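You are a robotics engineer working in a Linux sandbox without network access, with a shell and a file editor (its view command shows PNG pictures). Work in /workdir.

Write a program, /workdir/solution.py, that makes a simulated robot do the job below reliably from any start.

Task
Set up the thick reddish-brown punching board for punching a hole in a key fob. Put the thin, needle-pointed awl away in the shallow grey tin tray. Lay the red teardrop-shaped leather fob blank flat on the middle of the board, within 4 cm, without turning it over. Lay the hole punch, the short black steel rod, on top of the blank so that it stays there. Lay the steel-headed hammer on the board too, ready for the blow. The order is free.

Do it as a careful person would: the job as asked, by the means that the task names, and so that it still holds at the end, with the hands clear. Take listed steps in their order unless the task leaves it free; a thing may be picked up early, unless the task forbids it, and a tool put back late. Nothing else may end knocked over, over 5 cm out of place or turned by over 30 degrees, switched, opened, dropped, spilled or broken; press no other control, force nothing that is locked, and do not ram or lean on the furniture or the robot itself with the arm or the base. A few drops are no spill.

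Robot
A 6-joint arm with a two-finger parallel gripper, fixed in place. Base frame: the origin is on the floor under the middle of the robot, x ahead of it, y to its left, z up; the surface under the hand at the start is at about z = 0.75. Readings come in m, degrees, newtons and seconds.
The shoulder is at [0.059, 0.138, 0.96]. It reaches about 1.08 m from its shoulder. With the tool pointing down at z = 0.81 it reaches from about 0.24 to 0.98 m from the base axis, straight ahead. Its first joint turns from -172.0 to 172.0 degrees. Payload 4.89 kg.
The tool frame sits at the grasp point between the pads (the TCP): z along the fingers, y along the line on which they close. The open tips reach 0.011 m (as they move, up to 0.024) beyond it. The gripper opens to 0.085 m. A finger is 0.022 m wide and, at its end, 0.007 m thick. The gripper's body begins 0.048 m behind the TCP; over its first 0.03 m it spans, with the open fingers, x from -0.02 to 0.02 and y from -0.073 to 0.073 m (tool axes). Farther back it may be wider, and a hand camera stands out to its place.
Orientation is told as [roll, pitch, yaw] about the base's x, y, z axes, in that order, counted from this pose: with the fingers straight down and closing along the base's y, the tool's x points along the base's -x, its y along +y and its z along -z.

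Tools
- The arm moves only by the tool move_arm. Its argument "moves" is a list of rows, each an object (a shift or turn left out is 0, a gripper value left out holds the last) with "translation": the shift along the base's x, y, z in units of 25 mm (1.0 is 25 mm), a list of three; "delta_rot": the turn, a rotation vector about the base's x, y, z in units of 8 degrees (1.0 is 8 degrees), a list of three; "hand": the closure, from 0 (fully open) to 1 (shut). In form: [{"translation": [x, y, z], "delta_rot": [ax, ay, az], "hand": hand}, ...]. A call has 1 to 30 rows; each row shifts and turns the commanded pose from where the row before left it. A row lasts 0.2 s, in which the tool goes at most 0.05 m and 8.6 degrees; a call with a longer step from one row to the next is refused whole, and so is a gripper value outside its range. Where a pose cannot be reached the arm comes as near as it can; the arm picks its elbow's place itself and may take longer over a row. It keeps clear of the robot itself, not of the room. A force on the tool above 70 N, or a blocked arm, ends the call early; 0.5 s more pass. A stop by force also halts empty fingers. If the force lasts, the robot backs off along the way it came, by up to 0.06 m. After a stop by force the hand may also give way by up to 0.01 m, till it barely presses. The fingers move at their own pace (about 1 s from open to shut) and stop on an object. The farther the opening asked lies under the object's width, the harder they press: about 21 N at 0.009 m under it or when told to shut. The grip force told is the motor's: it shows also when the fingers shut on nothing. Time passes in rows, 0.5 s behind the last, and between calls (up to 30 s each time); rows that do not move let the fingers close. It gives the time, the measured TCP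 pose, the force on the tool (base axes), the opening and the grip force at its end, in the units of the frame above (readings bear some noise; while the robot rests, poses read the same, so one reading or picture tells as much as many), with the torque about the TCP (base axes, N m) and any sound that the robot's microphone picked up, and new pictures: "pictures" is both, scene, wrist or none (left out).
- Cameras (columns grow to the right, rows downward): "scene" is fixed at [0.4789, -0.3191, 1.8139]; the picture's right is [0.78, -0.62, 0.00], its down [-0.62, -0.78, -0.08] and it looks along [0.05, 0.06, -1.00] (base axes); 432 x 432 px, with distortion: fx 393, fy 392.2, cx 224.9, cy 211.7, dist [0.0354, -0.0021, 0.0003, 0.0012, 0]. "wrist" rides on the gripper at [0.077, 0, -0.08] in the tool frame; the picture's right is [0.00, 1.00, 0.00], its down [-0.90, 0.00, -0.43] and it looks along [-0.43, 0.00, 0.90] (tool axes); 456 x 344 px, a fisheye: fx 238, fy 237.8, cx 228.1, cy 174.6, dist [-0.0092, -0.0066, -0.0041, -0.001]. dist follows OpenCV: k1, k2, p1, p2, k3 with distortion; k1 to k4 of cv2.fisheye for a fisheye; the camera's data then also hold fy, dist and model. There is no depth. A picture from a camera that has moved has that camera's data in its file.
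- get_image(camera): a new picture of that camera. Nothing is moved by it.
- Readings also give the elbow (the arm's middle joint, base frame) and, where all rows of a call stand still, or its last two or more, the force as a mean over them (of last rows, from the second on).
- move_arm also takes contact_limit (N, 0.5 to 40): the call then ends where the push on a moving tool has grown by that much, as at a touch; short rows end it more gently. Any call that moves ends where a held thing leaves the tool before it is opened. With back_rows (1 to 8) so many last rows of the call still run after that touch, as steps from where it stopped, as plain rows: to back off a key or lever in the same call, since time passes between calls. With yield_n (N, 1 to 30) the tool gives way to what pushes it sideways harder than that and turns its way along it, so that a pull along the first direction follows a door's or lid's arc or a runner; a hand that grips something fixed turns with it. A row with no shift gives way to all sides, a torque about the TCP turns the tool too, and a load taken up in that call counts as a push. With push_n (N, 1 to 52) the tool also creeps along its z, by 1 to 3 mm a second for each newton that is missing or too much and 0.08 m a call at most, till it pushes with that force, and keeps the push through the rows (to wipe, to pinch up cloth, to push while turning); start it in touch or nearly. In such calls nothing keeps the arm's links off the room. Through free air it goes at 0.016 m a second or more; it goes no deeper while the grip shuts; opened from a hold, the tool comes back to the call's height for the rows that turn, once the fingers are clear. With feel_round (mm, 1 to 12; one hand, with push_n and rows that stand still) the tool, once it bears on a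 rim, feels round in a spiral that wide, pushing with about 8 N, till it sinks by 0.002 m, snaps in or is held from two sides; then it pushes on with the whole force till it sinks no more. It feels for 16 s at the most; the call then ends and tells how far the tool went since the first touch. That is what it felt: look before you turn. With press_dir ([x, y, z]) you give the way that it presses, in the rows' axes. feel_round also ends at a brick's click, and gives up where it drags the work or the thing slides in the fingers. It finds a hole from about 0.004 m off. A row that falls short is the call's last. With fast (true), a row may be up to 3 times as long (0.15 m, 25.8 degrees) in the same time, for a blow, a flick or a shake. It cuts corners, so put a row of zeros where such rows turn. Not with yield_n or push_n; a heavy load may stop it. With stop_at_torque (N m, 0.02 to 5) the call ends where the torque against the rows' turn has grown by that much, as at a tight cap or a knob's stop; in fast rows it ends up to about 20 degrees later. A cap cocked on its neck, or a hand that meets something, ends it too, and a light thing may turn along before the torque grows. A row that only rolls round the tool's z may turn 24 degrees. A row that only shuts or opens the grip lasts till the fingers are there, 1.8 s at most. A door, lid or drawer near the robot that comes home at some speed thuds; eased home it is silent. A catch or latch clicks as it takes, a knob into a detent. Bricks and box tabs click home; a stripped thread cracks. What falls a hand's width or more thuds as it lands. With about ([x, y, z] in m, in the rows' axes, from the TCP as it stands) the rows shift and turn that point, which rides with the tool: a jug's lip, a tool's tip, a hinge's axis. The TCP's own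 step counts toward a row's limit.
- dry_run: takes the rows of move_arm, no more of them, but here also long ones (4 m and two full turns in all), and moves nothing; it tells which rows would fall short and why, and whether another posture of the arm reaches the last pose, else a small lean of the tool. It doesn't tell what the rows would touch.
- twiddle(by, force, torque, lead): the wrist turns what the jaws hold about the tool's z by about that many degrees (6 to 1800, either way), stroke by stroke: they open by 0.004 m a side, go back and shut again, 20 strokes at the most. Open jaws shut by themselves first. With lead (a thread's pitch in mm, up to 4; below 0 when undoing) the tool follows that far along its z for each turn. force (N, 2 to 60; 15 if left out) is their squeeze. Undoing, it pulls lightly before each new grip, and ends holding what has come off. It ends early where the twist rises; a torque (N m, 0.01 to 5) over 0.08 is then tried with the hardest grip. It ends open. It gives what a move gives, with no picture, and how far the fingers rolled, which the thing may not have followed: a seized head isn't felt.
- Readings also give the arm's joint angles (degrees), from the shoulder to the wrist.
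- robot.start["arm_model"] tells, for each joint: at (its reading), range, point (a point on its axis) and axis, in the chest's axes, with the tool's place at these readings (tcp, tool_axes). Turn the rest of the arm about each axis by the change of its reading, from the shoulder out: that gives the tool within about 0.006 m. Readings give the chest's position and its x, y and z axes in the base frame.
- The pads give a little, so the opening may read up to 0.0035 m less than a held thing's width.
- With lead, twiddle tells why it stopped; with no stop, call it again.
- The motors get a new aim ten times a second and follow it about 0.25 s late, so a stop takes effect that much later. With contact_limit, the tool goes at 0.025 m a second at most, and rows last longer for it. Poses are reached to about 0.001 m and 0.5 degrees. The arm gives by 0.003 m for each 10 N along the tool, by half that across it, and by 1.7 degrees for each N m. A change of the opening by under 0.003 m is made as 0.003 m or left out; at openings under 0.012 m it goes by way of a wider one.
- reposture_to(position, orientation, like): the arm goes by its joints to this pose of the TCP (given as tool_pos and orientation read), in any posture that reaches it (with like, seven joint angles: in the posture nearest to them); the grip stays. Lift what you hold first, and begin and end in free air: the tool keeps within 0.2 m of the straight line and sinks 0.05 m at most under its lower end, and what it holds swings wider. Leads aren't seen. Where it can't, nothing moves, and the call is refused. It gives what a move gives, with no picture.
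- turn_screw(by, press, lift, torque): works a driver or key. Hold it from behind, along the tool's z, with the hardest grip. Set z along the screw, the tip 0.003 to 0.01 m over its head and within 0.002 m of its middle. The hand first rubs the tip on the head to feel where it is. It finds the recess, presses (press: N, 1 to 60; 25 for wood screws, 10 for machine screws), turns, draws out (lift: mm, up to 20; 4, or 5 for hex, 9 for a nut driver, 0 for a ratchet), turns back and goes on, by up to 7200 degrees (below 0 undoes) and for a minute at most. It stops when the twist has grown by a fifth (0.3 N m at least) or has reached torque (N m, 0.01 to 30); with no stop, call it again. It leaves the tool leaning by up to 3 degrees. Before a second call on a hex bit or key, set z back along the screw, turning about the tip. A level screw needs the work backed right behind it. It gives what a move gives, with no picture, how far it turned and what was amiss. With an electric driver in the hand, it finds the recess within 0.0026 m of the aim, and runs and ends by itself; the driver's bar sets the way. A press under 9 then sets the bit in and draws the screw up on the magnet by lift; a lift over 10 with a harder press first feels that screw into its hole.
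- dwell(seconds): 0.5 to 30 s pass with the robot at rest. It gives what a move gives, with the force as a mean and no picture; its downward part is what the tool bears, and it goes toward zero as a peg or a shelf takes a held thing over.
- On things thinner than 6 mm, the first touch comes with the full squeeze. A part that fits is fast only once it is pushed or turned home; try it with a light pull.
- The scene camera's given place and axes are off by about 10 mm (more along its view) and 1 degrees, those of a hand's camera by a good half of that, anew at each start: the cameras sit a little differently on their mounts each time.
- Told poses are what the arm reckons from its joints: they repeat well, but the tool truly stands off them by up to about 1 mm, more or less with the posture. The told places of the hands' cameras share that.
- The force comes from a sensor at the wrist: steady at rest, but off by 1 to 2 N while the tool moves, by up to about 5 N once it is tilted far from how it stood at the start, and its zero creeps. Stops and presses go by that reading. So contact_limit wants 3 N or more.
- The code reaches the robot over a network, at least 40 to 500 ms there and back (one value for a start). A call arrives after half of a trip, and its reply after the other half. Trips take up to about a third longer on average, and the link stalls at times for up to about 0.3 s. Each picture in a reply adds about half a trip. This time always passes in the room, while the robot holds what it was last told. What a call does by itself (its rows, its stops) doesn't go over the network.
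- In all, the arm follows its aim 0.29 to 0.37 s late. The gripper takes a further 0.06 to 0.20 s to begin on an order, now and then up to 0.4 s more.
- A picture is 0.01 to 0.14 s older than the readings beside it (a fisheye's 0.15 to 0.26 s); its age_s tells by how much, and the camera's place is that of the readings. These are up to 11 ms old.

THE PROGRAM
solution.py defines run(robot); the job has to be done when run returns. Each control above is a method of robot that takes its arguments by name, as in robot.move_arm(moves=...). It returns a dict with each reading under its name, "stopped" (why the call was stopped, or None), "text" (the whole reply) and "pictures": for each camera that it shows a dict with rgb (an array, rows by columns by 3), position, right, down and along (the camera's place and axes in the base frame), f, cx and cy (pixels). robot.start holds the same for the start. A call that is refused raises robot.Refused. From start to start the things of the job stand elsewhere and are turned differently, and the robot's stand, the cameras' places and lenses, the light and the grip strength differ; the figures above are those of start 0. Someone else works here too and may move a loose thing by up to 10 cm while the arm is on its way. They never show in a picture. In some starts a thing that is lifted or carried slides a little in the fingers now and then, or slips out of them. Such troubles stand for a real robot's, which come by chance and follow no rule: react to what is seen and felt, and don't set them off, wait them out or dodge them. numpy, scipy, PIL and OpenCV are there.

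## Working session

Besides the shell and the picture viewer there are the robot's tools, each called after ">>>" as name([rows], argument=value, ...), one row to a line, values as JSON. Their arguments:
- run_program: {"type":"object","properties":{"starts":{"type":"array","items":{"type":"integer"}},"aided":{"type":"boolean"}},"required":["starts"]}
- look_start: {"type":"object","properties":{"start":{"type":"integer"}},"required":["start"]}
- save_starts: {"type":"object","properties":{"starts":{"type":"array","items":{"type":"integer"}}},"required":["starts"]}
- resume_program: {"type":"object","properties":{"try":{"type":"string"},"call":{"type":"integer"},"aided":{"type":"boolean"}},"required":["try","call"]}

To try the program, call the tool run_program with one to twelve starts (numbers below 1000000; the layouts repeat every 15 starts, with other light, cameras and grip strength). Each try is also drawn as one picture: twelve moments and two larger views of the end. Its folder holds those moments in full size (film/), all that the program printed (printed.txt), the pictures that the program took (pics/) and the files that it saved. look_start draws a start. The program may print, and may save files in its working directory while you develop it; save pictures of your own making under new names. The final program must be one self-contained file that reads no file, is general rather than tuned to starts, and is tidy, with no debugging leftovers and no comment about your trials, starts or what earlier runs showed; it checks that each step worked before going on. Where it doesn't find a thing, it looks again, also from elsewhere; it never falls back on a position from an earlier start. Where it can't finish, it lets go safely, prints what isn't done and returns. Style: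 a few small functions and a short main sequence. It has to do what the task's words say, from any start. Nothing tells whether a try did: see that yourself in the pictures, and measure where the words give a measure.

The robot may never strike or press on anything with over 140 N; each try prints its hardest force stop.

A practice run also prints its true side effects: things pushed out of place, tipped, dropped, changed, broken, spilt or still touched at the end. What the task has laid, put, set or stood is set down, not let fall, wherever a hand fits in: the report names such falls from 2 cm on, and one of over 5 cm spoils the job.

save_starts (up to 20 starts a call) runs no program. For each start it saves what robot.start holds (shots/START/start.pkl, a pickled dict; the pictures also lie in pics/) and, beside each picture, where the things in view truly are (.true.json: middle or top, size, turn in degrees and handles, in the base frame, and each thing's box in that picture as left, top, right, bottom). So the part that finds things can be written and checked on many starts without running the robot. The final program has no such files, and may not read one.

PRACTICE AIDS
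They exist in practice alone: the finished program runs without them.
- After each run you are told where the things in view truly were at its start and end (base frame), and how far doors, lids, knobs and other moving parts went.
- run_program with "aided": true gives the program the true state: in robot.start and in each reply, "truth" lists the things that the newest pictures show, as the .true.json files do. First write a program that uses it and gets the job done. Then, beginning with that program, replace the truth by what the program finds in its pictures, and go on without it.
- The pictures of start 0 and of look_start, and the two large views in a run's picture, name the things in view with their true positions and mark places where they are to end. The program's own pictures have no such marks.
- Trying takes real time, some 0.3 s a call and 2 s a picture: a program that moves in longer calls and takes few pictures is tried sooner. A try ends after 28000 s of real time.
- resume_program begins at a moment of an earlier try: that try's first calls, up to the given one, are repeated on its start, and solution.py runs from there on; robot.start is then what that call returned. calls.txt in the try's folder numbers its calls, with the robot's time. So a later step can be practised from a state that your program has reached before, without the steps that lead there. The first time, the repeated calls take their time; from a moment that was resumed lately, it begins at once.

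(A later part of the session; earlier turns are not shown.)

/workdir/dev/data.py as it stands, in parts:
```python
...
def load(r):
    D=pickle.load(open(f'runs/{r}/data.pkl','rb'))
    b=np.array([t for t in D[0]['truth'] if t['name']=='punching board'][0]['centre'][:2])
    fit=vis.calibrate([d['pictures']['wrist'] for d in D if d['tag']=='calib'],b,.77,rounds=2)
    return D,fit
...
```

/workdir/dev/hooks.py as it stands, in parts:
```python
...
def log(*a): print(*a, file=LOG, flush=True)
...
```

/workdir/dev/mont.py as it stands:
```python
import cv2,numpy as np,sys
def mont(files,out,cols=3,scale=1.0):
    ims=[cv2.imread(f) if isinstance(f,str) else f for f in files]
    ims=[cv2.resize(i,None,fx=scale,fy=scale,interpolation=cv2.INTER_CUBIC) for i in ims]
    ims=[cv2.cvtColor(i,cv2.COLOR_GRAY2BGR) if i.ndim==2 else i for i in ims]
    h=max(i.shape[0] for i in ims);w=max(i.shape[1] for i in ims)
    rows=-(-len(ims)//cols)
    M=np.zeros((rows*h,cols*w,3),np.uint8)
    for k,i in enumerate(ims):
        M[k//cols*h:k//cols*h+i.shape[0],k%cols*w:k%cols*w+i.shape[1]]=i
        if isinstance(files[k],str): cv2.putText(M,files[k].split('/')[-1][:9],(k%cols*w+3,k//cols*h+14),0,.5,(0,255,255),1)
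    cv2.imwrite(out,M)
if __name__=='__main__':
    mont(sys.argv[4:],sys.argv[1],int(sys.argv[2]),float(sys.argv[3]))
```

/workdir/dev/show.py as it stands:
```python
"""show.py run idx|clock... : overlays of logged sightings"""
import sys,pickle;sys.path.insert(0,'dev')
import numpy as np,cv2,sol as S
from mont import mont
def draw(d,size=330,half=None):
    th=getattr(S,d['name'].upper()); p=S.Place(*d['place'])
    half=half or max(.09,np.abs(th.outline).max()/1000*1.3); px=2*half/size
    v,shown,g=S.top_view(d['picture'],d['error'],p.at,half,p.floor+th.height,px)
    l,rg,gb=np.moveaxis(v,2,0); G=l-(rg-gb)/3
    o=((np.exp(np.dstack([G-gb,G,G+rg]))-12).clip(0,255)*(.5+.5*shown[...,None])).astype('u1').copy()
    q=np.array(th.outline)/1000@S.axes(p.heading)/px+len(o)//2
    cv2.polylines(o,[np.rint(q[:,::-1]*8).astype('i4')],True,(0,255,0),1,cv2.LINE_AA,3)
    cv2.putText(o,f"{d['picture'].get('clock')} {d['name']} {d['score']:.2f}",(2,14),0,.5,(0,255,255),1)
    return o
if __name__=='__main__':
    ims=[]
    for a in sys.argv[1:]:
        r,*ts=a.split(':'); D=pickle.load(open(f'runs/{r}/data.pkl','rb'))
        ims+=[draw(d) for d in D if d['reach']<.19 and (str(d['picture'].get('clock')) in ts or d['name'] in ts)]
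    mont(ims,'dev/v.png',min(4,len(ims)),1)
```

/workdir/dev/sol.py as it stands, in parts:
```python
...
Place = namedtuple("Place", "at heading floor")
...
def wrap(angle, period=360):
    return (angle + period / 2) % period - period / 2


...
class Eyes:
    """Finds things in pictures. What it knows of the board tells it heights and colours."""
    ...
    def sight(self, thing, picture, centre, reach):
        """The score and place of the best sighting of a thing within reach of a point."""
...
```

```bash
cd /workdir && cat > dev/f.sh <<'EOF'
#!/bin/bash
awk -v a=$2 -v b=$3 '{t=($1=="SIGHT")?$2:$1; if(t+0>0) T=t+0; if(T>=a&&T<=b) print}' runs/$1/log.txt | grep -v "reach 0.2 " | grep -v "'pictures'" | sed -e "s/stopped in row/STOP/; s/the force on the tool changed by as much as was.*//; s/{'contact_limit': \([0-9]*\)}/cl\1/" | cut -c1-150
EOF
chmod +x dev/f.sh; echo 57; dev/f.sh 015_start57 105 175; echo 58;  dev/f.sh 015_start58 112 240
```

```text
57
    107.2 12  [0.5698, -0.4074, 0.8206] [-0.2, -0.2, 32.2] F [-0.4, 0.4, -0.1] w 0.0059  
    108.3 1  [0.5701, -0.4073, 0.8212] [-0.2, -0.1, 32.2] F [-0.1, 0.2, -0.1] w 0.014  
DROP awl [ 0.5701 -0.4073]
<< bring False
    109.7 1  [0.5701, -0.4073, 0.8213] [-0.2, -0.2, 32.2] F [-0.1, 0.1, 0.1] w 0.0259  
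    111.0 3  [0.5701, -0.4071, 0.8662] [0.2, 0.2, 32.2] F [-0.6, 0.1, -0.4] w 0.0259  
    113.1 1  [0.5701, -0.4071, 0.8661] [0.2, 0.2, 32.2] F [-0.5, 0.3, -0.1] w 0.0851  
    114.8 5  [0.5618, -0.43, 0.9397] [0.0, -0.3, -0.1] F [-0.4, 0.1, -0.3] w 0.0851  
SIGHT 115.9 tray reach 0.14 score 0.94 ([0.56, -0.43], 180.0, 0.75) err 0 0.0 ang -180 z 0.75
    117.2 1  [0.57, -0.4086, 0.966] [-0.3, 0.2, -0.1] F [-0.2, 0.1, -0.2] w 0.0851  
SIGHT 118.3 awl reach 0.14 score 0.44 ([0.572, -0.406], 32.0, 0.75) err -14 -0.1 ang 0 z 0.754
    120.5 5  [0.5718, -0.4058, 0.8304] [0.1, 0.0, 32.1] F [-0.2, -0.2, 0.3] w 0.0851  
SIGHT 121.6 awl reach 0.14 score 0.60 ([0.573, -0.405], 32.0, 0.75) err -16 -0.4 ang 0 z 0.754
>> take awl
    124.0 1  [0.5717, -0.4057, 0.8304] [0.0, 0.0, 32.0] F [-0.3, -0.1, 0.3] w 0.0199  
    124.9 1  [0.5735, -0.4053, 0.8101] [0.0, 0.0, 32.0] F [-0.3, -0.2, 0.4] w 0.0199  
    128.2 14 cl3 [0.5735, -0.4049, 0.7751] [0.0, 0.0, 32.0] F [-0.2, -0.1, 0.9] w 0.0199 STOP 14: 
    129.2 1  [0.5736, -0.4049, 0.7751] [0.0, 0.0, 32.0] F [-0.5, 0.1, 0.8] w 0.0199  
    130.5 1  [0.5737, -0.405, 0.7751] [0.0, 0.0, 32.0] F [-0.5, 0.4, 3.0] w 0.0059  
<< take True
>> bring awl
    131.8 3 cl20 [0.5731, -0.405, 0.7823] [0.0, 0.0, 32.0] F [-0.2, 0.0, -0.8] w 0.0059  
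    132.9 2  [0.5728, -0.4048, 0.8214] [0.0, 0.0, 32.0] F [-0.4, 0.3, -0.1] w 0.0059  
    133.8 1  [0.5666, -0.4182, 0.821] [0.0, 0.0, 33.6] F [0.2, 0.4, 0.0] w 0.0059  
    134.9 1  [0.5665, -0.4181, 0.8209] [0.0, 0.0, 33.5] F [0.3, 0.7, -0.2] w 0.014  
DROP awl [ 0.5665 -0.4181]
<< bring False
    136.0 1  [0.5665, -0.4181, 0.8209] [0.0, 0.0, 33.5] F [0.2, 0.8, -0.2] w 0.0259  
    137.3 3  [0.5667, -0.4182, 0.8654] [0.0, 0.0, 33.5] F [-0.5, 0.4, -0.4] w 0.0259  
    139.0 1  [0.5667, -0.4183, 0.8661] [0.0, 0.0, 33.5] F [-0.2, 0.2, -0.5] w 0.0847  
    140.7 5  [0.5597, -0.4296, 0.94] [-0.1, -0.1, 0.0] F [-0.3, 0.1, -0.1] w 0.0847  
SIGHT 141.8 tray reach 0.14 score 0.94 ([0.562, -0.43], 180.0, 0.75) err 2 0.0 ang -180 z 0.75
    143.0 1  [0.567, -0.418, 0.9401] [-0.1, 0.0, 0.1] F [-0.9, -0.1, 0.0] w 0.0847  
SIGHT 144.1 awl reach 0.14 score 0.49 ([0.556, -0.409], 36.0, 0.75) err -12 0.0 ang -180 z 0.754
    146.5 6  [0.5552, -0.4089, 0.8297] [0.4, -0.3, 36.0] F [-0.3, 0.3, 0.3] w 0.0847  
SIGHT 147.6 awl reach 0.14 score 0.64 ([0.556, -0.408], 36.0, 0.75) err -13 -0.2 ang -180 z 0.754
>> take awl
    150.0 1  [0.5551, -0.4089, 0.83] [0.4, -0.3, 35.9] F [-0.5, 0.3, 0.5] w 0.0203  
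    150.9 1  [0.5571, -0.4083, 0.81] [0.1, 0.3, 35.9] F [-0.5, -0.3, 0.3] w 0.0203  
    154.3 14 cl3 [0.5567, -0.4089, 0.7749] [0.0, -0.2, 35.9] F [0.0, 0.2, 0.8] w 0.0203 STOP 14: 
    155.2 1  [0.5565, -0.4078, 0.7751] [0.0, -0.2, 35.9] F [-0.2, 0.3, 0.4] w 0.0203  
    156.5 1  [0.5565, -0.4081, 0.7751] [0.0, 0.3, 36.0] F [-0.6, 0.0, 3.1] w 0.0059  
<< take True
>> bring awl
    157.8 3 cl20 [0.5563, -0.4076, 0.7826] [0.0, -0.2, 35.9] F [-0.4, -0.1, -0.1] w 0.0059  
    158.9 2  [0.5565, -0.4079, 0.821] [0.0, -0.2, 35.9] F [-0.1, -0.3, -0.5] w 0.0059  
    159.9 1  [0.5623, -0.4301, 0.8208] [-0.1, 0.3, 34.9] F [-0.5, 0.3, -0.1] w 0.0059  
    164.2 18 cl3 [0.5624, -0.4299, 0.7752] [-0.2, 0.4, 35.0] F [0.0, 0.3, 1.2] w 0.0053 STOP 18: 
<< bring True
    165.5 1  [0.5623, -0.4299, 0.7753] [-0.4, -0.1, 35.0] F [0.1, 0.1, 0.5] w 0.0168  
    167.2 5  [0.5621, -0.4297, 0.8658] [0.2, 0.2, 35.0] F [-0.4, 0.0, -0.2] w 0.0168  
    169.1 1  [0.5621, -0.4297, 0.8656] [0.2, 0.2, 35.0] F [-0.5, 0.0, -0.1] w 0.0851  
    171.0 6  [0.562, -0.4294, 0.94] [0.0, 0.1, -0.2] F [-0.4, 0.2, 0.2] w 0.0851  
SIGHT 172.1 tray reach 0.14 score 0.91 ([0.558, -0.428], 0.0, 0.75) err 1 0.0 ang -1 z 0.75
    173.2 1  [0.5625, -0.4306, 0.9397] [0.0, 0.1, -0.1] F [-0.5, 0.4, -0.1] w 0.0851  
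SIGHT 174.3 awl reach 0.14 score 0.49 ([0.563, -0.428], 34.0, 0.75) err -16 -0.1 ang -1 z 0.754
<< lay True
>> lay blank
58
    112.4 2  [0.5484, -0.2983, 0.8208] [0.1, 0.0, 17.2] F [-0.1, -0.1, 0.5] w 0.0052  
    113.6 1  [0.5485, -0.2981, 0.8208] [0.0, 0.1, 17.2] F [0.0, 0.1, 0.4] w 0.014  thud
DROP awl [ 0.5485 -0.2981]
<< bring False
    114.7 1  [0.5485, -0.2981, 0.8208] [0.0, 0.1, 17.2] F [0.0, 0.0, 0.3] w 0.0259  
    116.1 3  [0.5485, -0.2977, 0.8663] [0.0, 0.1, 17.2] F [0.5, -0.8, -0.5] w 0.0259  
    117.9 1  [0.5484, -0.2977, 0.8663] [-0.1, -0.3, 17.2] F [0.2, -0.7, -0.1] w 0.0851  
    119.2 3  [0.5102, -0.3561, 0.9404] [0.3, -0.2, 0.0] F [-0.2, -0.3, -0.2] w 0.0851  
SIGHT 120.4 tray reach 0.14 score 0.72 ([0.51, -0.356], 358.0, 0.75) err -3 4.9 ang -178 z 0.75
    122.1 2  [0.5489, -0.298, 0.9399] [0.1, 0.1, 0.1] F [-0.2, -1.3, 0.3] w 0.0851  
SIGHT 123.3 awl reach 0.14 score 0.57 ([0.55, -0.325], 196.0, 0.75) err 14 0.0 ang 0 z 0.754
    125.1 3  [0.5491, -0.3254, 0.8299] [-0.1, 0.4, 15.7] F [-0.2, -0.5, 0.2] w 0.0851  
SIGHT 126.3 awl reach 0.14 score 0.68 ([0.552, -0.324], 16.0, 0.75) err -16 -0.4 ang -180 z 0.754
>> take awl
    128.8 1  [0.5492, -0.3253, 0.8302] [-0.2, 0.3, 15.6] F [-0.1, -0.4, 0.2] w 0.0203  
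    129.8 1  [0.5516, -0.324, 0.8095] [0.2, -0.3, 16.1] F [-0.5, -0.7, 0.2] w 0.0203  
    133.3 14 cl3 [0.5517, -0.324, 0.7744] [-0.1, 0.3, 16.1] F [0.1, -0.7, 1.2] w 0.0203 STOP 14: 
    134.2 1  [0.5516, -0.324, 0.7745] [-0.3, -0.2, 16.1] F [-0.1, -0.7, 0.7] w 0.0203  
    135.8 1  [0.5517, -0.3239, 0.7744] [-0.2, -0.2, 16.1] F [-0.5, 0.1, 3.8] w 0.0059  
<< take True
>> bring awl
    137.2 3 cl20 [0.5518, -0.3241, 0.7817] [0.4, 0.2, 16.1] F [-0.1, -0.5, -0.6] w 0.0059  
    138.4 2  [0.5511, -0.324, 0.8215] [-0.2, -0.1, 16.1] F [0.4, -0.4, -0.5] w 0.0 STOP 2: the held thing left the tool; the commanded pose is  
<< bring False
    139.6 1  [0.5512, -0.324, 0.8214] [-0.2, -0.1, 16.1] F [0.4, -0.3, -0.6] w 0.0121  
    141.0 3  [0.5515, -0.3244, 0.8657] [-0.2, -0.1, 16.1] F [-0.1, -0.6, -0.5] w 0.0121  
    142.9 1  [0.5515, -0.3244, 0.8659] [-0.2, -0.1, 16.1] F [0.0, -0.6, -0.6] w 0.0851  
    144.3 3  [0.5097, -0.3556, 0.9403] [0.1, 0.1, 0.0] F [0.0, -0.9, -0.5] w 0.0851  
SIGHT 145.5 tray reach 0.14 score 0.71 ([0.512, -0.362], 176.0, 0.75) err 3 -4.8 ang 1 z 0.75
    146.9 2  [0.5513, -0.3235, 0.9399] [0.1, 0.2, 0.0] F [0.1, -0.9, 0.4] w 0.0851  
SIGHT 148.1 awl reach 0.14 score 0.52 ([0.549, -0.324], 16.0, 0.75) err -15 0.0 ang 0 z 0.754
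    150.0 3  [0.5485, -0.3244, 0.8296] [-0.1, -0.2, 15.6] F [0.3, -0.5, 0.6] w 0.0851  
SIGHT 151.2 awl reach 0.14 score 0.61 ([0.552, -0.323], 16.0, 0.75) err -18 -0.1 ang 0 z 0.754
>> take awl
    153.6 1  [0.5486, -0.3244, 0.8299] [-0.1, -0.2, 15.6] F [0.1, -0.6, 0.2] w 0.02  
    154.6 1  [0.553, -0.3226, 0.8101] [0.1, 0.3, 16.1] F [0.1, -0.8, 1.0] w 0.02  
    158.0 14 cl3 [0.5524, -0.3226, 0.7743] [-0.1, -0.1, 16.1] F [-0.1, -0.4, 1.2] w 0.02 STOP 14: 
    159.0 1  [0.5528, -0.3234, 0.7742] [0.0, -0.2, 16.1] F [0.0, 0.9, 2.3] w 0.0203  
    164.7 1  [0.5527, -0.3234, 0.7743] [0.0, -0.1, 16.1] F [-0.7, 0.3, 3.0] w 0.0059  
<< take True
>> bring awl
    166.1 3 cl20 [0.5523, -0.3233, 0.7817] [0.0, -0.1, 16.1] F [0.1, -0.2, -0.1] w 0.0059  
    167.5 2  [0.5521, -0.323, 0.8208] [0.1, 0.3, 16.1] F [-0.1, -0.5, -0.2] w 0.0 STOP 2: the held thing left the tool; the commanded pose is  
<< bring False
    168.8 1  [0.5521, -0.323, 0.8208] [0.1, 0.3, 16.1] F [-0.1, -0.6, -0.1] w 0.0121  
    170.4 3  [0.5521, -0.3224, 0.866] [-0.1, -0.1, 16.1] F [-0.2, -0.3, -0.5] w 0.0121  
    172.4 1  [0.5521, -0.3225, 0.8661] [-0.1, -0.2, 16.1] F [-0.5, -0.5, -0.4] w 0.0851  
    173.7 3  [0.5119, -0.3626, 0.9398] [0.2, 0.2, -0.2] F [0.6, -0.2, 0.0] w 0.0851  
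SIGHT 174.9 tray reach 0.14 score 0.72 ([0.512, -0.364], 356.0, 0.75) err -3 2.8 ang -179 z 0.75
    176.4 2  [0.5519, -0.3226, 0.9399] [-0.3, -0.1, -0.1] F [0.1, -0.7, 0.6] w 0.0851  
SIGHT 177.6 awl reach 0.14 score 0.53 ([0.545, -0.316], 10.0, 0.75) err -15 -0.3 ang -180 z 0.754
    179.5 3  [0.5454, -0.3158, 0.8301] [0.1, 0.0, 10.3] F [0.2, -0.9, 0.9] w 0.0851  
SIGHT 180.7 awl reach 0.14 score 0.68 ([0.547, -0.316], 10.0, 0.75) err -17 0.0 ang -180 z 0.754
>> take awl
    183.1 1  [0.5454, -0.3158, 0.8306] [0.0, 0.0, 10.3] F [0.2, -1.0, 0.9] w 0.0196  
    184.1 1  [0.5465, -0.3158, 0.81] [0.0, 0.0, 9.8] F [-0.2, -0.4, 0.2] w 0.0196  
    186.8 14 cl3 [0.5474, -0.3169, 0.7871] [0.1, 0.1, 9.8] F [-0.6, -0.3, 1.6] w 0.0196 STOP 10: 
    187.7 1  [0.5464, -0.316, 0.7872] [0.1, 0.1, 9.8] F [-1.0, 0.0, 2.5] w 0.0196  
    189.1 1  [0.5465, -0.3158, 0.7869] [0.1, 0.0, 9.8] F [-0.2, 0.3, 2.7] w 0.0  
<< take False
    190.4 1  [0.5465, -0.3159, 0.7875] [0.1, 0.0, 9.8] F [0.1, -0.9, 2.5] w 0.0121  
    192.0 4  [0.546, -0.3152, 0.8647] [0.1, 0.0, 9.8] F [0.2, -0.9, -0.3] w 0.0121  
    194.0 1  [0.5461, -0.3152, 0.8645] [0.1, 0.0, 9.9] F [0.1, -0.8, 0.0] w 0.0851  
    195.3 3  [0.5125, -0.3648, 0.9407] [0.0, 0.0, -0.2] F [-0.1, -0.9, 0.1] w 0.0851  
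SIGHT 196.5 tray reach 0.14 score 0.71 ([0.514, -0.368], 356.0, 0.75) err -4 0.7 ang -178 z 0.75
    198.1 2  [0.5471, -0.3156, 0.9405] [-0.2, 0.2, -0.1] F [0.1, -0.8, -0.3] w 0.0851  
SIGHT 199.2 awl reach 0.14 score 0.52 ([0.545, -0.324], 10.0, 0.75) err -14 -0.5 ang -179 z 0.754
    201.1 3  [0.5452, -0.3241, 0.8295] [0.1, -0.4, 10.1] F [-0.2, -0.1, 1.0] w 0.0851  
SIGHT 202.3 awl reach 0.14 score 0.67 ([0.546, -0.324], 10.0, 0.75) err -15 -0.3 ang -179 z 0.754
>> take awl
    204.8 1  [0.5451, -0.3238, 0.8296] [0.0, -0.4, 10.1] F [0.1, -0.3, 1.1] w 0.0196  
    205.8 1  [0.5462, -0.3239, 0.81] [0.2, 0.1, 10.1] F [0.3, -0.6, 0.5] w 0.0196  
    208.5 14 cl3 [0.546, -0.3244, 0.7869] [0.2, 0.1, 10.1] F [0.0, -1.0, 1.9] w 0.0196 STOP 10: 
    209.4 1  [0.5459, -0.3243, 0.7869] [-0.3, 0.2, 10.1] F [-0.1, -0.8, 2.9] w 0.0196  
    210.8 1  [0.5459, -0.3243, 0.7868] [-0.3, 0.2, 10.1] F [0.1, -0.8, 0.8] w 0.0  
<< take False
    212.2 1  [0.5459, -0.3243, 0.7868] [-0.3, 0.2, 10.1] F [0.1, -0.7, 0.9] w 0.0121  
    213.7 4  [0.5459, -0.3243, 0.8658] [0.0, 0.0, 10.1] F [0.1, -0.3, -0.3] w 0.0121  
    215.7 1  [0.5459, -0.3243, 0.8657] [0.1, 0.0, 10.1] F [0.0, -0.5, -0.1] w 0.0848  
    217.1 3  [0.514, -0.3677, 0.9397] [0.0, -0.3, 0.0] F [-0.1, 0.5, 0.0] w 0.0848  
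SIGHT 218.2 tray reach 0.14 score 0.75 ([0.514, -0.368], 176.0, 0.75) err 4 0.3 ang 2 z 0.75
    219.7 2  [0.547, -0.3241, 0.9398] [-0.1, -0.1, 0.0] F [-0.2, -0.5, 0.3] w 0.0848  
SIGHT 220.9 awl reach 0.14 score 0.57 ([0.546, -0.324], 10.0, 0.75) err -15 -0.3 ang -179 z 0.754
    222.8 3  [0.546, -0.3236, 0.8305] [-0.3, 0.3, 9.9] F [0.6, -0.3, 0.2] w 0.0848  
SIGHT 223.9 awl reach 0.14 score 0.64 ([0.547, -0.324], 10.0, 0.75) err -16 -0.2 ang -179 z 0.754
>> take awl
    226.4 1  [0.5455, -0.3236, 0.8306] [-0.3, 0.3, 9.8] F [0.8, -0.1, 0.3] w 0.0203  
    227.4 1  [0.5623, -0.3218, 0.8096] [0.3, 0.2, 10.3] F [0.1, 0.3, 0.7] w 0.0203  
    230.1 14 cl3 [0.5625, -0.3219, 0.7872] [0.3, -0.1, 10.2] F [-0.1, -0.1, 0.9] w 0.0203 STOP 10: 
    231.1 1  [0.5612, -0.3213, 0.7873] [-0.2, 0.0, 10.2] F [-0.8, -0.7, 3.1] w 0.0203  
    232.4 1  [0.5611, -0.3211, 0.7871] [-0.2, 0.0, 10.2] F [0.4, 0.5, 2.1] w 0.0  
<< take False
    233.8 1  [0.5617, -0.3214, 0.7874] [-0.1, 0.0, 10.3] F [-0.2, -0.3, 3.3] w 0.0121  
    235.3 4  [0.5614, -0.3208, 0.8654] [-0.2, 0.0, 10.2] F [-0.2, -0.6, 0.1] w 0.0121  
    237.3 1  [0.5614, -0.3208, 0.8653] [-0.1, 0.0, 10.2] F [-0.1, -0.7, -0.4] w 0.0851  
    238.7 3  [0.5134, -0.3688, 0.9404] [-0.2, -0.4, 0.1] F [0.7, -0.3, 0.3] w 0.0851  
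SIGHT 239.8 tray reach 0.14 score 0.74 ([0.514, -0.378], 174.0, 0.75) err 4 -3.6 ang 2 z 0.75
```

```bash
cd /workdir && python dev/show.py 015_start58:120.4:123.3:126.3:174.9:180.7:196.5:202.3:239.8 && dev/f.sh 015_start58 600 835 | grep -E "SIGHT|cl3|<<" | head -70
```

```text
SIGHT 602.5 hammer reach 0.14 score 0.64 ([0.821, -0.135], 92.0, 0.776) err -5 2.4 ang 0 z 0.791
<< lay True
SIGHT 607.1 tray reach 0.14 score 0.69 ([0.512, -0.382], 174.0, 0.75) err 2 -2.8 ang 2 z 0.75
SIGHT 609.8 awl reach 0.14 score 0.53 ([0.55, -0.337], 8.0, 0.75) err -17 -0.6 ang -178 z 0.754
SIGHT 613.0 awl reach 0.14 score 0.66 ([0.547, -0.338], 6.0, 0.75) err -14 -0.5 ang -180 z 0.754
    619.6 14 cl3 [0.5471, -0.3387, 0.7813] [0.1, 0.0, 6.3] F [0.1, -0.3, 1.1] w 0.0203 STOP 13: 
<< take False
SIGHT 629.6 tray reach 0.14 score 0.74 ([0.514, -0.382], 354.0, 0.75) err -3 3.7 ang -178 z 0.75
SIGHT 632.2 awl reach 0.14 score 0.53 ([0.547, -0.337], 8.0, 0.75) err -13 -0.2 ang -179 z 0.754
SIGHT 635.2 awl reach 0.14 score 0.64 ([0.549, -0.337], 186.0, 0.75) err 15 0.4 ang -1 z 0.754
    641.4 14 cl3 [0.5491, -0.3366, 0.787] [0.1, -0.3, 5.8] F [-0.4, -0.3, 1.3] w 0.02 STOP 10: 
<< take False
SIGHT 651.1 tray reach 0.14 score 0.74 ([0.514, -0.382], 354.0, 0.75) err -3 3.7 ang -178 z 0.75
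SIGHT 653.8 awl reach 0.14 score 0.56 ([0.547, -0.337], 8.0, 0.75) err -13 -0.2 ang -179 z 0.754
SIGHT 656.8 awl reach 0.14 score 0.66 ([0.549, -0.337], 8.0, 0.75) err -15 0.1 ang -179 z 0.754
    663.0 14 cl3 [0.5643, -0.3353, 0.7873] [0.1, -0.2, 8.0] F [0.3, -0.3, 1.7] w 0.0196 STOP 10: 
<< take False
SIGHT 672.9 tray reach 0.14 score 0.74 ([0.514, -0.382], 354.0, 0.75) err -3 3.7 ang -178 z 0.75
SIGHT 675.5 awl reach 0.14 score 0.54 ([0.548, -0.336], 8.0, 0.75) err -14 -1.0 ang -179 z 0.754
SIGHT 678.5 awl reach 0.14 score 0.65 ([0.553, -0.336], 8.0, 0.75) err -19 -0.3 ang -179 z 0.754
    685.1 14 cl3 [0.5383, -0.338, 0.7812] [-0.2, 0.1, 8.1] F [-0.4, -0.6, 1.4] w 0.02 STOP 12: 
<< take False
SIGHT 695.0 tray reach 0.14 score 0.76 ([0.514, -0.382], 174.0, 0.75) err 3 -3.7 ang 2 z 0.75
SIGHT 697.7 awl reach 0.14 score 0.53 ([0.545, -0.337], 188.0, 0.75) err 11 0.4 ang 1 z 0.754
SIGHT 700.9 awl reach 0.14 score 0.67 ([0.548, -0.337], 6.0, 0.75) err -14 -0.5 ang 179 z 0.754
    707.4 14 cl3 [0.5481, -0.3379, 0.7814] [0.0, 0.0, 6.2] F [-0.3, -0.6, 2.0] w 0.02 STOP 12: 
<< take False
SIGHT 716.9 tray reach 0.14 score 0.70 ([0.514, -0.384], 174.0, 0.75) err 3 -2.7 ang 2 z 0.75
SIGHT 719.6 awl reach 0.14 score 0.53 ([0.547, -0.34], 6.0, 0.75) err -13 -0.6 ang -180 z 0.754
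SIGHT 722.7 awl reach 0.14 score 0.69 ([0.55, -0.34], 6.0, 0.75) err -16 -0.3 ang -180 z 0.754
    729.0 14 cl3 [0.5499, -0.34, 0.7813] [0.1, -0.1, 6.2] F [0.0, -0.3, 1.5] w 0.0196 STOP 12: 
<< take False
SIGHT 739.0 tray reach 0.14 score 0.76 ([0.514, -0.384], 174.0, 0.75) err 3 -2.7 ang 2 z 0.75
SIGHT 741.6 awl reach 0.14 score 0.54 ([0.549, -0.339], 6.0, 0.75) err -15 -1.4 ang -180 z 0.754
SIGHT 744.7 awl reach 0.14 score 0.67 ([0.548, -0.34], 6.0, 0.75) err -14 -0.5 ang -180 z 0.754
    750.8 14 cl3 [0.5632, -0.3387, 0.7871] [0.1, -0.4, 6.2] F [-0.1, 0.1, 1.9] w 0.0203 STOP 10: 
<< take False
SIGHT 760.7 tray reach 0.14 score 0.72 ([0.514, -0.392], 172.0, 0.75) err 4 -3.5 ang 1 z 0.75
SIGHT 763.4 awl reach 0.14 score 0.54 ([0.547, -0.348], 6.0, 0.75) err -12 -0.7 ang -179 z 0.754
SIGHT 766.5 awl reach 0.14 score 0.65 ([0.549, -0.348], 6.0, 0.75) err -14 -0.5 ang -179 z 0.754
    773.5 14 cl3 [0.5341, -0.3499, 0.7741] [0.2, 0.2, 6.2] F [0.1, -0.8, 1.3] w 0.0203 STOP 14: 
<< take True
    786.1 25 cl3 [0.5008, -0.3987, 0.775] [0.4, -0.1, 26.7] F [-1.0, -0.1, 0.2] w 0.0052 STOP 25: 
<< bring True
SIGHT 793.9 tray reach 0.14 score 0.67 ([0.516, -0.396], 354.0, 0.75) err -2 0.8 ang -177 z 0.75
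SIGHT 796.4 awl reach 0.14 score 0.53 ([0.515, -0.393], 28.0, 0.75) err -15 -0.1 ang -179 z 0.754
<< lay True
SIGHT 801.2 blank reach 0.14 score 0.71 ([0.882, -0.136], 272.0, 0.776) err 1 -0.9 ang 3 z 0.777
<< lay False
SIGHT 803.9 blank reach 0.14 score 0.71 ([0.882, -0.136], 272.0, 0.776) err 1 -0.9 ang 3 z 0.777
SIGHT 806.5 punch reach 0.14 score 0.42 ([0.882, -0.147], 272.0, 0.776) err 2 -1.2 ang -176 z 0.785
<< lay False
SIGHT 809.5 hammer reach 0.14 score 0.68 ([0.821, -0.137], 92.0, 0.776) err -3 2.3 ang 0 z 0.791
<< lay False
SIGHT 814.3 tray reach 0.14 score 0.64 ([0.514, -0.4], 168.0, 0.75) err 1 -4.9 ang -3 z 0.75
SIGHT 816.7 awl reach 0.14 score 0.56 ([0.514, -0.394], 28.0, 0.75) err -14 0.3 ang -179 z 0.754
<< lay False
SIGHT 821.7 blank reach 0.14 score 0.70 ([0.882, -0.136], 272.0, 0.776) err 1 -0.9 ang 3 z 0.777
<< lay False
SIGHT 824.3 blank reach 0.14 score 0.72 ([0.882, -0.136], 272.0, 0.776) err 1 -0.9 ang 3 z 0.777
SIGHT 826.9 punch reach 0.14 score 0.43 ([0.882, -0.145], 272.0, 0.776) err 4 -1.3 ang -176 z 0.785
<< lay False
SIGHT 829.8 hammer reach 0.14 score 0.66 ([0.821, -0.137], 92.0, 0.776) err -3 2.3 ang 0 z 0.791
<< lay False
```

View /workdir/dev/v.png

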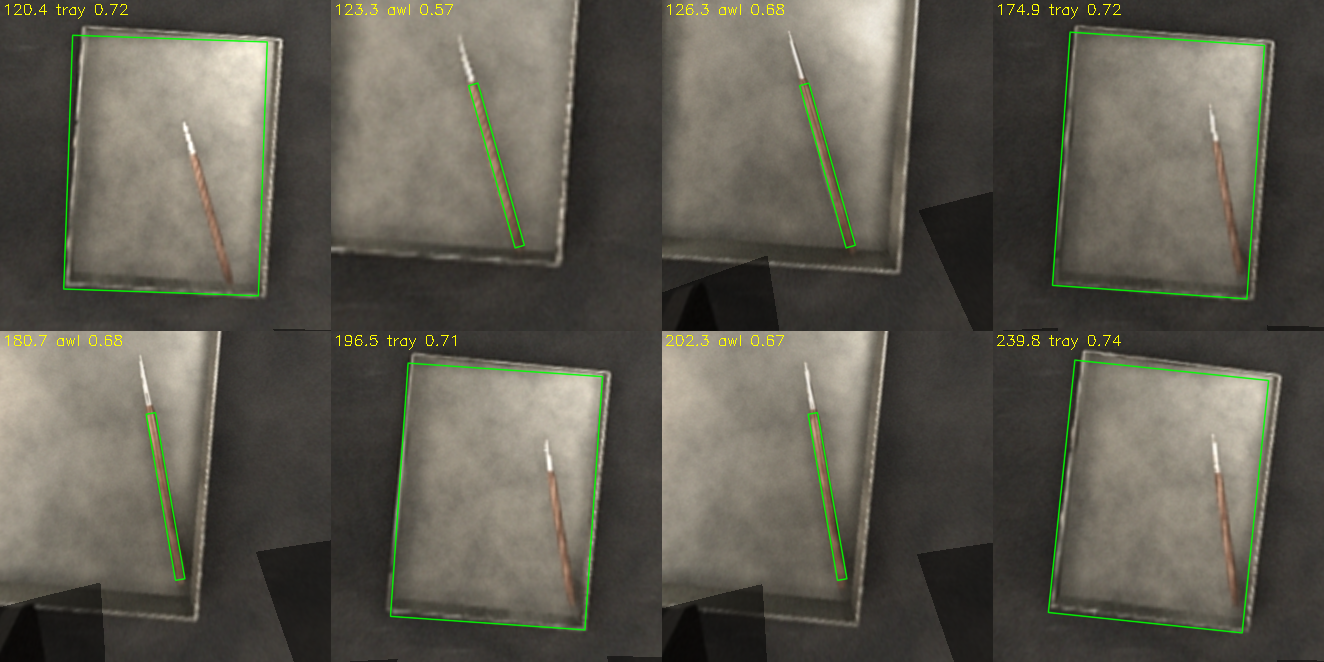

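```bash
cd /workdir && dev/f.sh 015_start55 392 510 ; python dev/show.py 015_start55:hammer
```

```text
    394.5 21  [0.6586, -0.0859, 0.8417] [-0.1, 0.0, -90.2] F [-0.2, 0.1, -4.1] w 0.0168  
    396.3 5  [0.78, -0.09, 0.8411] [-0.1, 0.0, -90.2] F [-0.1, -0.1, -4.2] w 0.0168  
    397.6 1  [0.78, -0.0901, 0.8411] [-0.1, 0.0, -89.7] F [-0.4, 0.7, -0.6] w 0.0264  
DROP hammer [ 0.78   -0.0901]
<< bring False
    399.0 1  [0.78, -0.0901, 0.8411] [-0.1, 0.0, -89.7] F [-0.4, 0.5, -0.5] w 0.0384  
    400.1 2  [0.7801, -0.0903, 0.8664] [0.0, 0.0, -89.7] F [0.0, 0.0, -0.3] w 0.0384  
    401.7 1  [0.7799, -0.0907, 0.8666] [0.0, 0.0, -89.7] F [-0.4, 0.3, -0.4] w 0.0848  
    405.0 13  [0.7796, -0.1505, 0.9397] [0.3, -0.1, -0.1] F [0.0, 0.3, -1.0] w 0.0848  
SIGHT 406.2 hammer reach 0.14 score 0.64 ([0.77, -0.154], 88.0, 0.776) err 6 -13.8 ang -4 z 0.787
    410.4 14  [0.773, -0.0945, 0.855] [-0.3, 0.1, -91.9] F [0.2, 0.0, 0.0] w 0.0848  
SIGHT 411.5 hammer reach 0.14 score 0.65 ([0.78, -0.152], 94.0, 0.776) err 4 -4.2 ang 2 z 0.787
    413.2 1  [0.7754, -0.092, 0.8561] [0.0, -0.1, -86.2] F [-0.3, -0.1, -0.4] w 0.0848  
SIGHT 414.3 hammer reach 0.14 score 0.68 ([0.77, -0.154], 88.0, 0.776) err 6 -13.9 ang -4 z 0.787
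    415.9 1  [0.7723, -0.095, 0.8564] [0.0, -0.1, -91.8] F [0.3, 0.3, -0.4] w 0.0848  
SIGHT 417.1 hammer reach 0.14 score 0.64 ([0.768, -0.156], 86.0, 0.75) err 9 -15.4 ang -6 z 0.787
>> take hammer
    419.5 1  [0.7722, -0.0949, 0.8564] [0.0, -0.1, -91.8] F [0.2, 0.2, -0.4] w 0.032  
    420.8 2  [0.7727, -0.0962, 0.8166] [0.1, 0.4, -93.8] F [0.6, 0.0, 0.2] w 0.032 STOP 2: the force on the tool passed its limit at 70 N (the  
    421.8 17 cl3 [0.7727, -0.0961, 0.8166] [0.0, 0.4, -93.8] F [0.7, 0.2, 0.0] w 0.032 STOP 2: 
    422.8 1  [0.7721, -0.0968, 0.8182] [0.2, -0.3, -93.8] F [0.2, -0.1, -0.2] w 0.032  
    424.3 1  [0.7721, -0.0968, 0.8183] [0.2, -0.3, -93.8] F [0.0, 0.2, -0.3] w 0.006  
<< take False
    425.4 1  [0.7721, -0.0968, 0.8182] [0.2, -0.3, -93.8] F [-0.4, -0.1, -0.5] w 0.018  
    426.8 3  [0.7722, -0.0967, 0.8659] [-0.2, 0.0, -93.8] F [-0.1, 0.2, -0.5] w 0.018  
    428.7 1  [0.7722, -0.0968, 0.866] [-0.2, 0.0, -93.8] F [0.3, -0.1, -0.6] w 0.0852  
    432.3 14  [0.7676, -0.1568, 0.9401] [0.2, -0.1, -0.2] F [-0.6, 0.3, -0.6] w 0.0852  
SIGHT 433.4 hammer reach 0.14 score 0.66 ([0.768, -0.152], 88.0, 0.776) err 7 -11.8 ang -3 z 0.786
    437.8 14  [0.7707, -0.093, 0.8562] [-0.2, 0.3, -91.8] F [-0.2, -0.3, -0.1] w 0.0852  
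SIGHT 438.9 hammer reach 0.14 score 0.66 ([0.772, -0.154], 92.0, 0.75) err 8 -8.2 ang 1 z 0.786
    440.5 1  [0.7703, -0.094, 0.8303] [0.3, 0.0, -88.2] F [0.0, 0.0, -0.2] w 0.0852  
SIGHT 441.7 hammer reach 0.14 score 0.64 ([0.77, -0.152], 84.0, 0.75) err 7 -9.3 ang -7 z 0.786
    443.5 2  [0.776, -0.0921, 0.8293] [-0.3, -0.1, -96.0] F [-0.2, 0.0, 0.0] w 0.0852  
SIGHT 444.6 hammer reach 0.14 score 0.64 ([0.772, -0.155], 92.0, 0.75) err 8 -8.0 ang 1 z 0.786
    446.4 2  [0.7701, -0.0951, 0.8305] [0.1, 0.3, -87.9] F [0.0, 0.4, -0.2] w 0.0852  
SIGHT 447.6 hammer reach 0.14 score 0.64 ([0.77, -0.153], 84.0, 0.75) err 8 -9.1 ang -7 z 0.786
    451.6 13  [0.7703, -0.1531, 0.9392] [0.2, -0.2, -0.1] F [0.2, 0.2, -0.2] w 0.0852  
SIGHT 452.8 hammer reach 0.14 score 0.65 ([0.768, -0.153], 88.0, 0.776) err 7 -11.6 ang -3 z 0.786
    457.0 14  [0.7701, -0.093, 0.8571] [-0.1, -0.1, -91.9] F [0.3, -0.1, 0.1] w 0.0852  
SIGHT 458.1 hammer reach 0.14 score 0.65 ([0.772, -0.153], 92.0, 0.75) err 6 -8.0 ang 1 z 0.786
    459.7 1  [0.7705, -0.0925, 0.8306] [-0.2, 0.0, -88.2] F [0.0, -0.2, -0.1] w 0.0852  
SIGHT 460.9 hammer reach 0.14 score 0.63 ([0.77, -0.153], 84.0, 0.75) err 8 -9.1 ang -7 z 0.786
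    462.6 2  [0.7769, -0.0927, 0.8299] [-0.2, 0.0, -95.7] F [-0.2, 0.0, -0.3] w 0.0852  
SIGHT 463.8 hammer reach 0.14 score 0.66 ([0.772, -0.151], 92.0, 0.75) err 5 -7.7 ang 1 z 0.786
    465.6 2  [0.7701, -0.0906, 0.8298] [0.2, -0.2, -88.1] F [0.3, -0.2, -0.3] w 0.0852  
SIGHT 466.7 hammer reach 0.14 score 0.62 ([0.77, -0.153], 90.0, 0.75) err 7 -9.6 ang -1 z 0.786
>> take hammer
    469.0 1  [0.7696, -0.0911, 0.8297] [0.1, -0.2, -88.1] F [0.6, 0.1, -0.3] w 0.0316  
    470.0 1  [0.7706, -0.079, 0.8104] [0.2, -0.3, -90.2] F [1.2, -0.7, 0.7] w 0.032  
    471.1 15 cl3 [0.7712, -0.0787, 0.8094] [0.2, -0.2, -90.1] F [1.1, 0.0, 0.3] w 0.032 STOP 3: 
    472.0 1  [0.7699, -0.0778, 0.8115] [-0.2, 0.1, -90.1] F [1.0, -0.2, -0.4] w 0.0316  
    474.3 1  [0.7704, -0.0777, 0.8143] [0.1, -0.1, -89.8] F [1.2, -0.6, 5.6] w 0.0116  
<< take False
    476.2 1  [0.7705, -0.0777, 0.8138] [0.2, -0.2, -89.8] F [0.0, 0.1, 0.1] w 0.024  
    477.6 3  [0.7694, -0.0774, 0.8633] [-0.4, 0.3, -90.3] F [0.2, -0.3, -0.6] w 0.024  
    479.5 1  [0.7694, -0.0775, 0.8634] [-0.4, 0.3, -90.3] F [0.2, -0.1, -0.6] w 0.0852  
    482.9 13  [0.7713, -0.1534, 0.9406] [0.2, 0.3, 0.3] F [0.4, 0.2, -0.3] w 0.0852  
SIGHT 484.0 hammer reach 0.14 score 0.67 ([0.772, -0.137], 86.0, 0.75) err -9 -0.3 ang -5 z 0.786
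    488.1 14  [0.7766, -0.0775, 0.8293] [-0.3, -0.1, -94.0] F [0.1, -0.1, 0.3] w 0.0852  
SIGHT 489.3 hammer reach 0.14 score 0.67 ([0.767, -0.153], 88.0, 0.75) err 7 -5.2 ang -3 z 0.786
>> take hammer
    491.6 1  [0.7766, -0.0775, 0.8294] [-0.2, -0.1, -94.0] F [0.0, -0.2, 0.4] w 0.032  
    492.6 1  [0.7682, -0.1085, 0.8103] [0.1, 0.4, -92.0] F [0.0, 0.3, 0.0] w 0.032  
    494.4 15 cl3 [0.7682, -0.1082, 0.799] [0.2, 0.2, -92.0] F [-0.3, 0.1, 1.0] w 0.032 STOP 6: 
    495.4 1  [0.7682, -0.1085, 0.7998] [-0.1, -0.2, -92.0] F [0.2, 0.2, 0.0] w 0.032  
    496.7 1  [0.7687, -0.1074, 0.8002] [-0.1, -0.1, -91.5] F [0.8, 4.2, 1.4] w 0.0176  
<< take True
>> bring hammer
    498.1 3 cl20 [0.7684, -0.1067, 0.8053] [-0.4, -0.3, -91.4] F [1.9, 5.6, -6.1] w 0.0176  
    499.2 2  [0.768, -0.108, 0.8431] [0.1, -0.1, -91.7] F [-0.1, 1.8, -4.2] w 0.018  
    500.2 1  [0.7858, -0.1215, 0.8442] [0.3, 0.1, -91.3] F [-1.5, 1.6, -2.3] w 0.018  
    501.5 1  [0.7859, -0.1214, 0.8443] [0.4, 0.1, -91.3] F [-0.1, 0.3, -0.2] w 0.0264  
DROP hammer [ 0.7859 -0.1214]
<< bring False
    502.9 1  [0.7859, -0.1215, 0.8443] [0.4, 0.1, -91.3] F [-0.1, 0.2, -0.3] w 0.0384  
    504.0 2  [0.786, -0.1213, 0.8664] [-0.3, -0.1, -91.3] F [-0.1, 0.1, -0.5] w 0.0384  
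    505.8 1  [0.786, -0.1213, 0.866] [-0.3, -0.1, -91.3] F [0.0, 0.0, -0.4] w 0.0852  
    509.3 14  [0.7862, -0.1662, 0.9411] [0.2, 0.0, 0.0] F [0.1, 0.1, -0.1] w 0.0852  
```

View /workdir/dev/v.png

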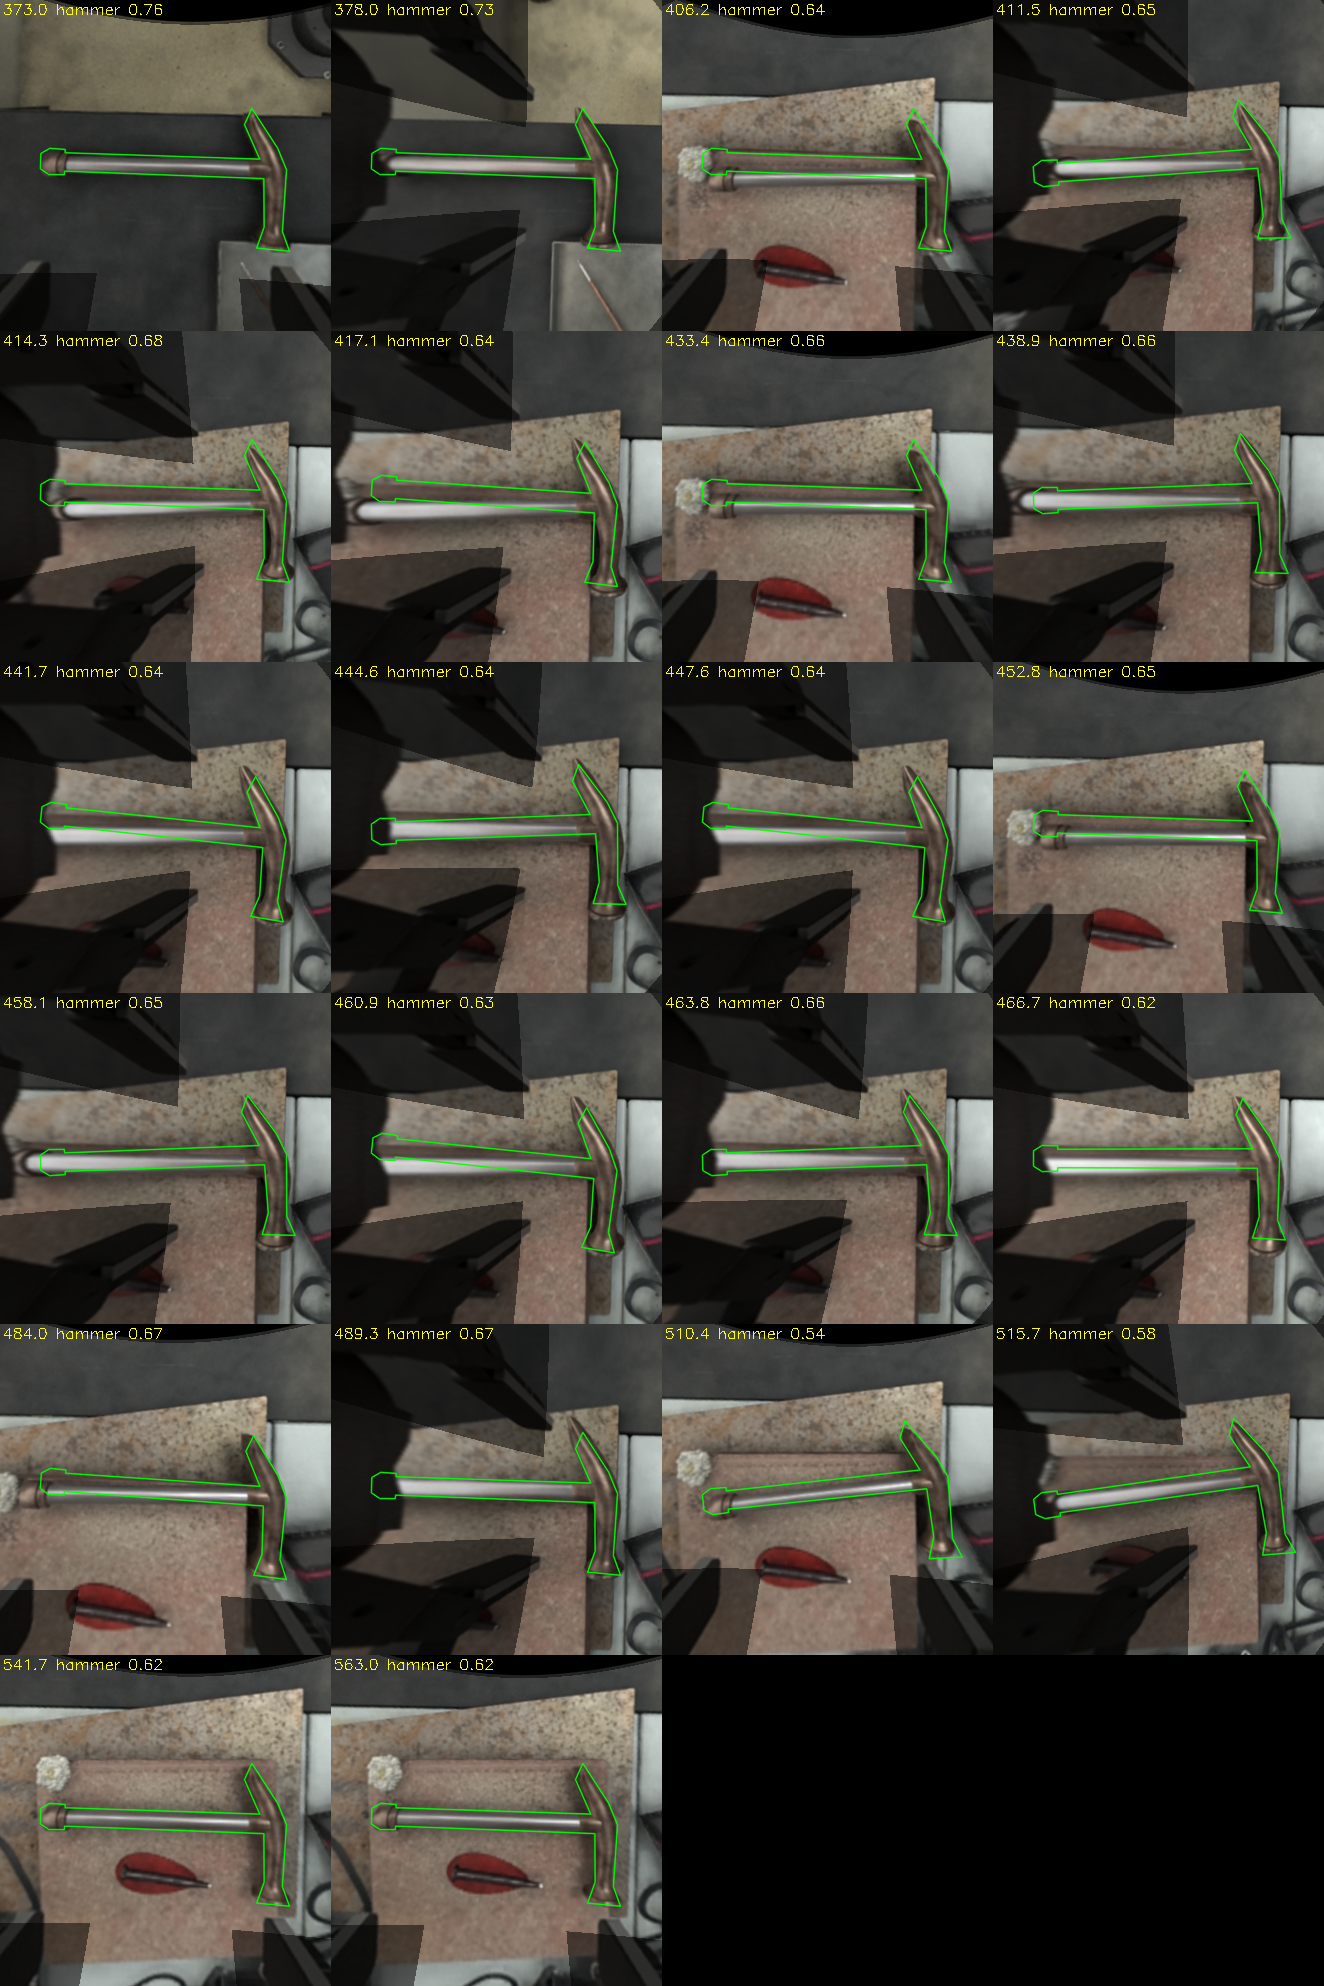

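```bash
cd /workdir && cat > dev/t12.py <<'EOF'
import sys,pickle,glob;sys.path.insert(0,'dev')
import numpy as np,sol as S
from multiprocessing import Pool
def one(f):
    D=pickle.load(open(f,'rb')); out=[]
    c=[d for d in D if d['name']=='blank' and d['reach']==.14 and d['place'] and d['place'][2]>.76 and d['picture']['position'][2]>1.0]
    for d in (c[0],c[-1]):
        e=S.Eyes(); e.error=d['error']; e.board_colour=d['colour']; e.board=S.Place(*d['board'])
        t=d['picture']['truth'].get('board')
        s,p=e.sight(S.BOARD,d['picture'],d['centre'],.14)
        out.append(f"{s:.2f} d{np.round((p.at-t[0][:2])*1000)} old{np.round((e.board.at-t[0][:2])*1000)} a{S.wrap(p.heading-t[1],180):.0f}")
    return f.split('/')[1],out
with Pool(2) as P:
    for r in P.map(one,sorted(glob.glob('runs/01[345]*/data.pkl'))): print(*r)
EOF
python dev/t12.py
```

```text
013_start16 ['0.39 d[-2.  0.] old[1. 1.] a-2', '0.37 d[1. 0.] old[1. 1.] a-2']
013_start19 ['0.40 d[ 1. -2.] old[ 1. -2.] a0', '0.36 d[ 1. -1.] old[ 1. -2.] a0']
013_start21 ['0.41 d[-0.  1.] old[ 1. -1.] a-2', '0.35 d[-2. -1.] old[ 1. -1.] a-4']
013_start23 ['0.46 d[-1.  0.] old[-1.  0.] a-2', '0.32 d[-4.  5.] old[-1.  0.] a-2']
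013_start25 ['0.38 d[-0. -1.] old[ 1. -3.] a-2', '0.38 d[-0.  0.] old[ 1. -3.] a0']
013_start27 ['0.36 d[ 0. -2.] old[-2. -2.] a0', '0.32 d[ 0. -0.] old[-2. -2.] a0']
013_start29 ['0.39 d[-3.  1.] old[1. 0.] a-2', '0.36 d[0. 1.] old[1. 0.] a0']
013_start41 ['0.41 d[0. 1.] old[1. 1.] a0', '0.35 d[2. 1.] old[1. 1.] a0']
014_start30 ['0.38 d[-3.  1.] old[1. 0.] a0', '0.36 d[ 0. -1.] old[1. 0.] a0']
014_start32 ['0.50 d[-1. -3.] old[ 2. -3.] a-2', '0.39 d[-1. -3.] old[ 2. -3.] a-2']
014_start33 ['0.41 d[ 0. -0.] old[1. 0.] a0', '0.39 d[-1.  1.] old[1. 0.] a0']
014_start35 ['0.43 d[1. 1.] old[ 4. -2.] a-2', '0.33 d[ 4. -2.] old[ 4. -2.] a-4']
014_start37 ['0.37 d[-2.  4.] old[ 4. -1.] a-2', '0.33 d[3. 4.] old[ 4. -1.] a0']
014_start39 ['0.39 d[-1. -1.] old[ 1. -3.] a-4', '0.36 d[ 3. -1.] old[ 1. -3.] a-4']
014_start43 ['0.41 d[-1.  1.] old[4. 1.] a-2', '0.40 d[2. 1.] old[4. 1.] a-2']
014_start49 ['0.43 d[-1.  1.] old[1. 1.] a-2', '0.33 d[-1.  1.] old[1. 1.] a0']
015_start55 ['0.46 d[ 1. -1.] old[1. 0.] a-4', '0.39 d[-0.  1.] old[3. 8.] a-2']
015_start56 ['0.30 d[2. 1.] old[-2. -2.] a4', '0.36 d[0. 0.] old[-2. -2.] a2']
015_start57 ['0.30 d[-4.  3.] old[ 1. -2.] a2', '0.35 d[0. 0.] old[ 0. -2.] a0']
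015_start58 ['0.26 d[ 4. 16.] old[-2.  1.] a2', '0.29 d[-1. -1.] old[-2.  1.] a-2']
015_start59 ['0.34 d[-2. -1.] old[4. 0.] a0', '0.38 d[2. 2.] old[3. 0.] a0']
015_start60 ['0.26 d[-2. 15.] old[1. 0.] a2', '0.37 d[-1. -3.] old[1. 0.] a0']
```

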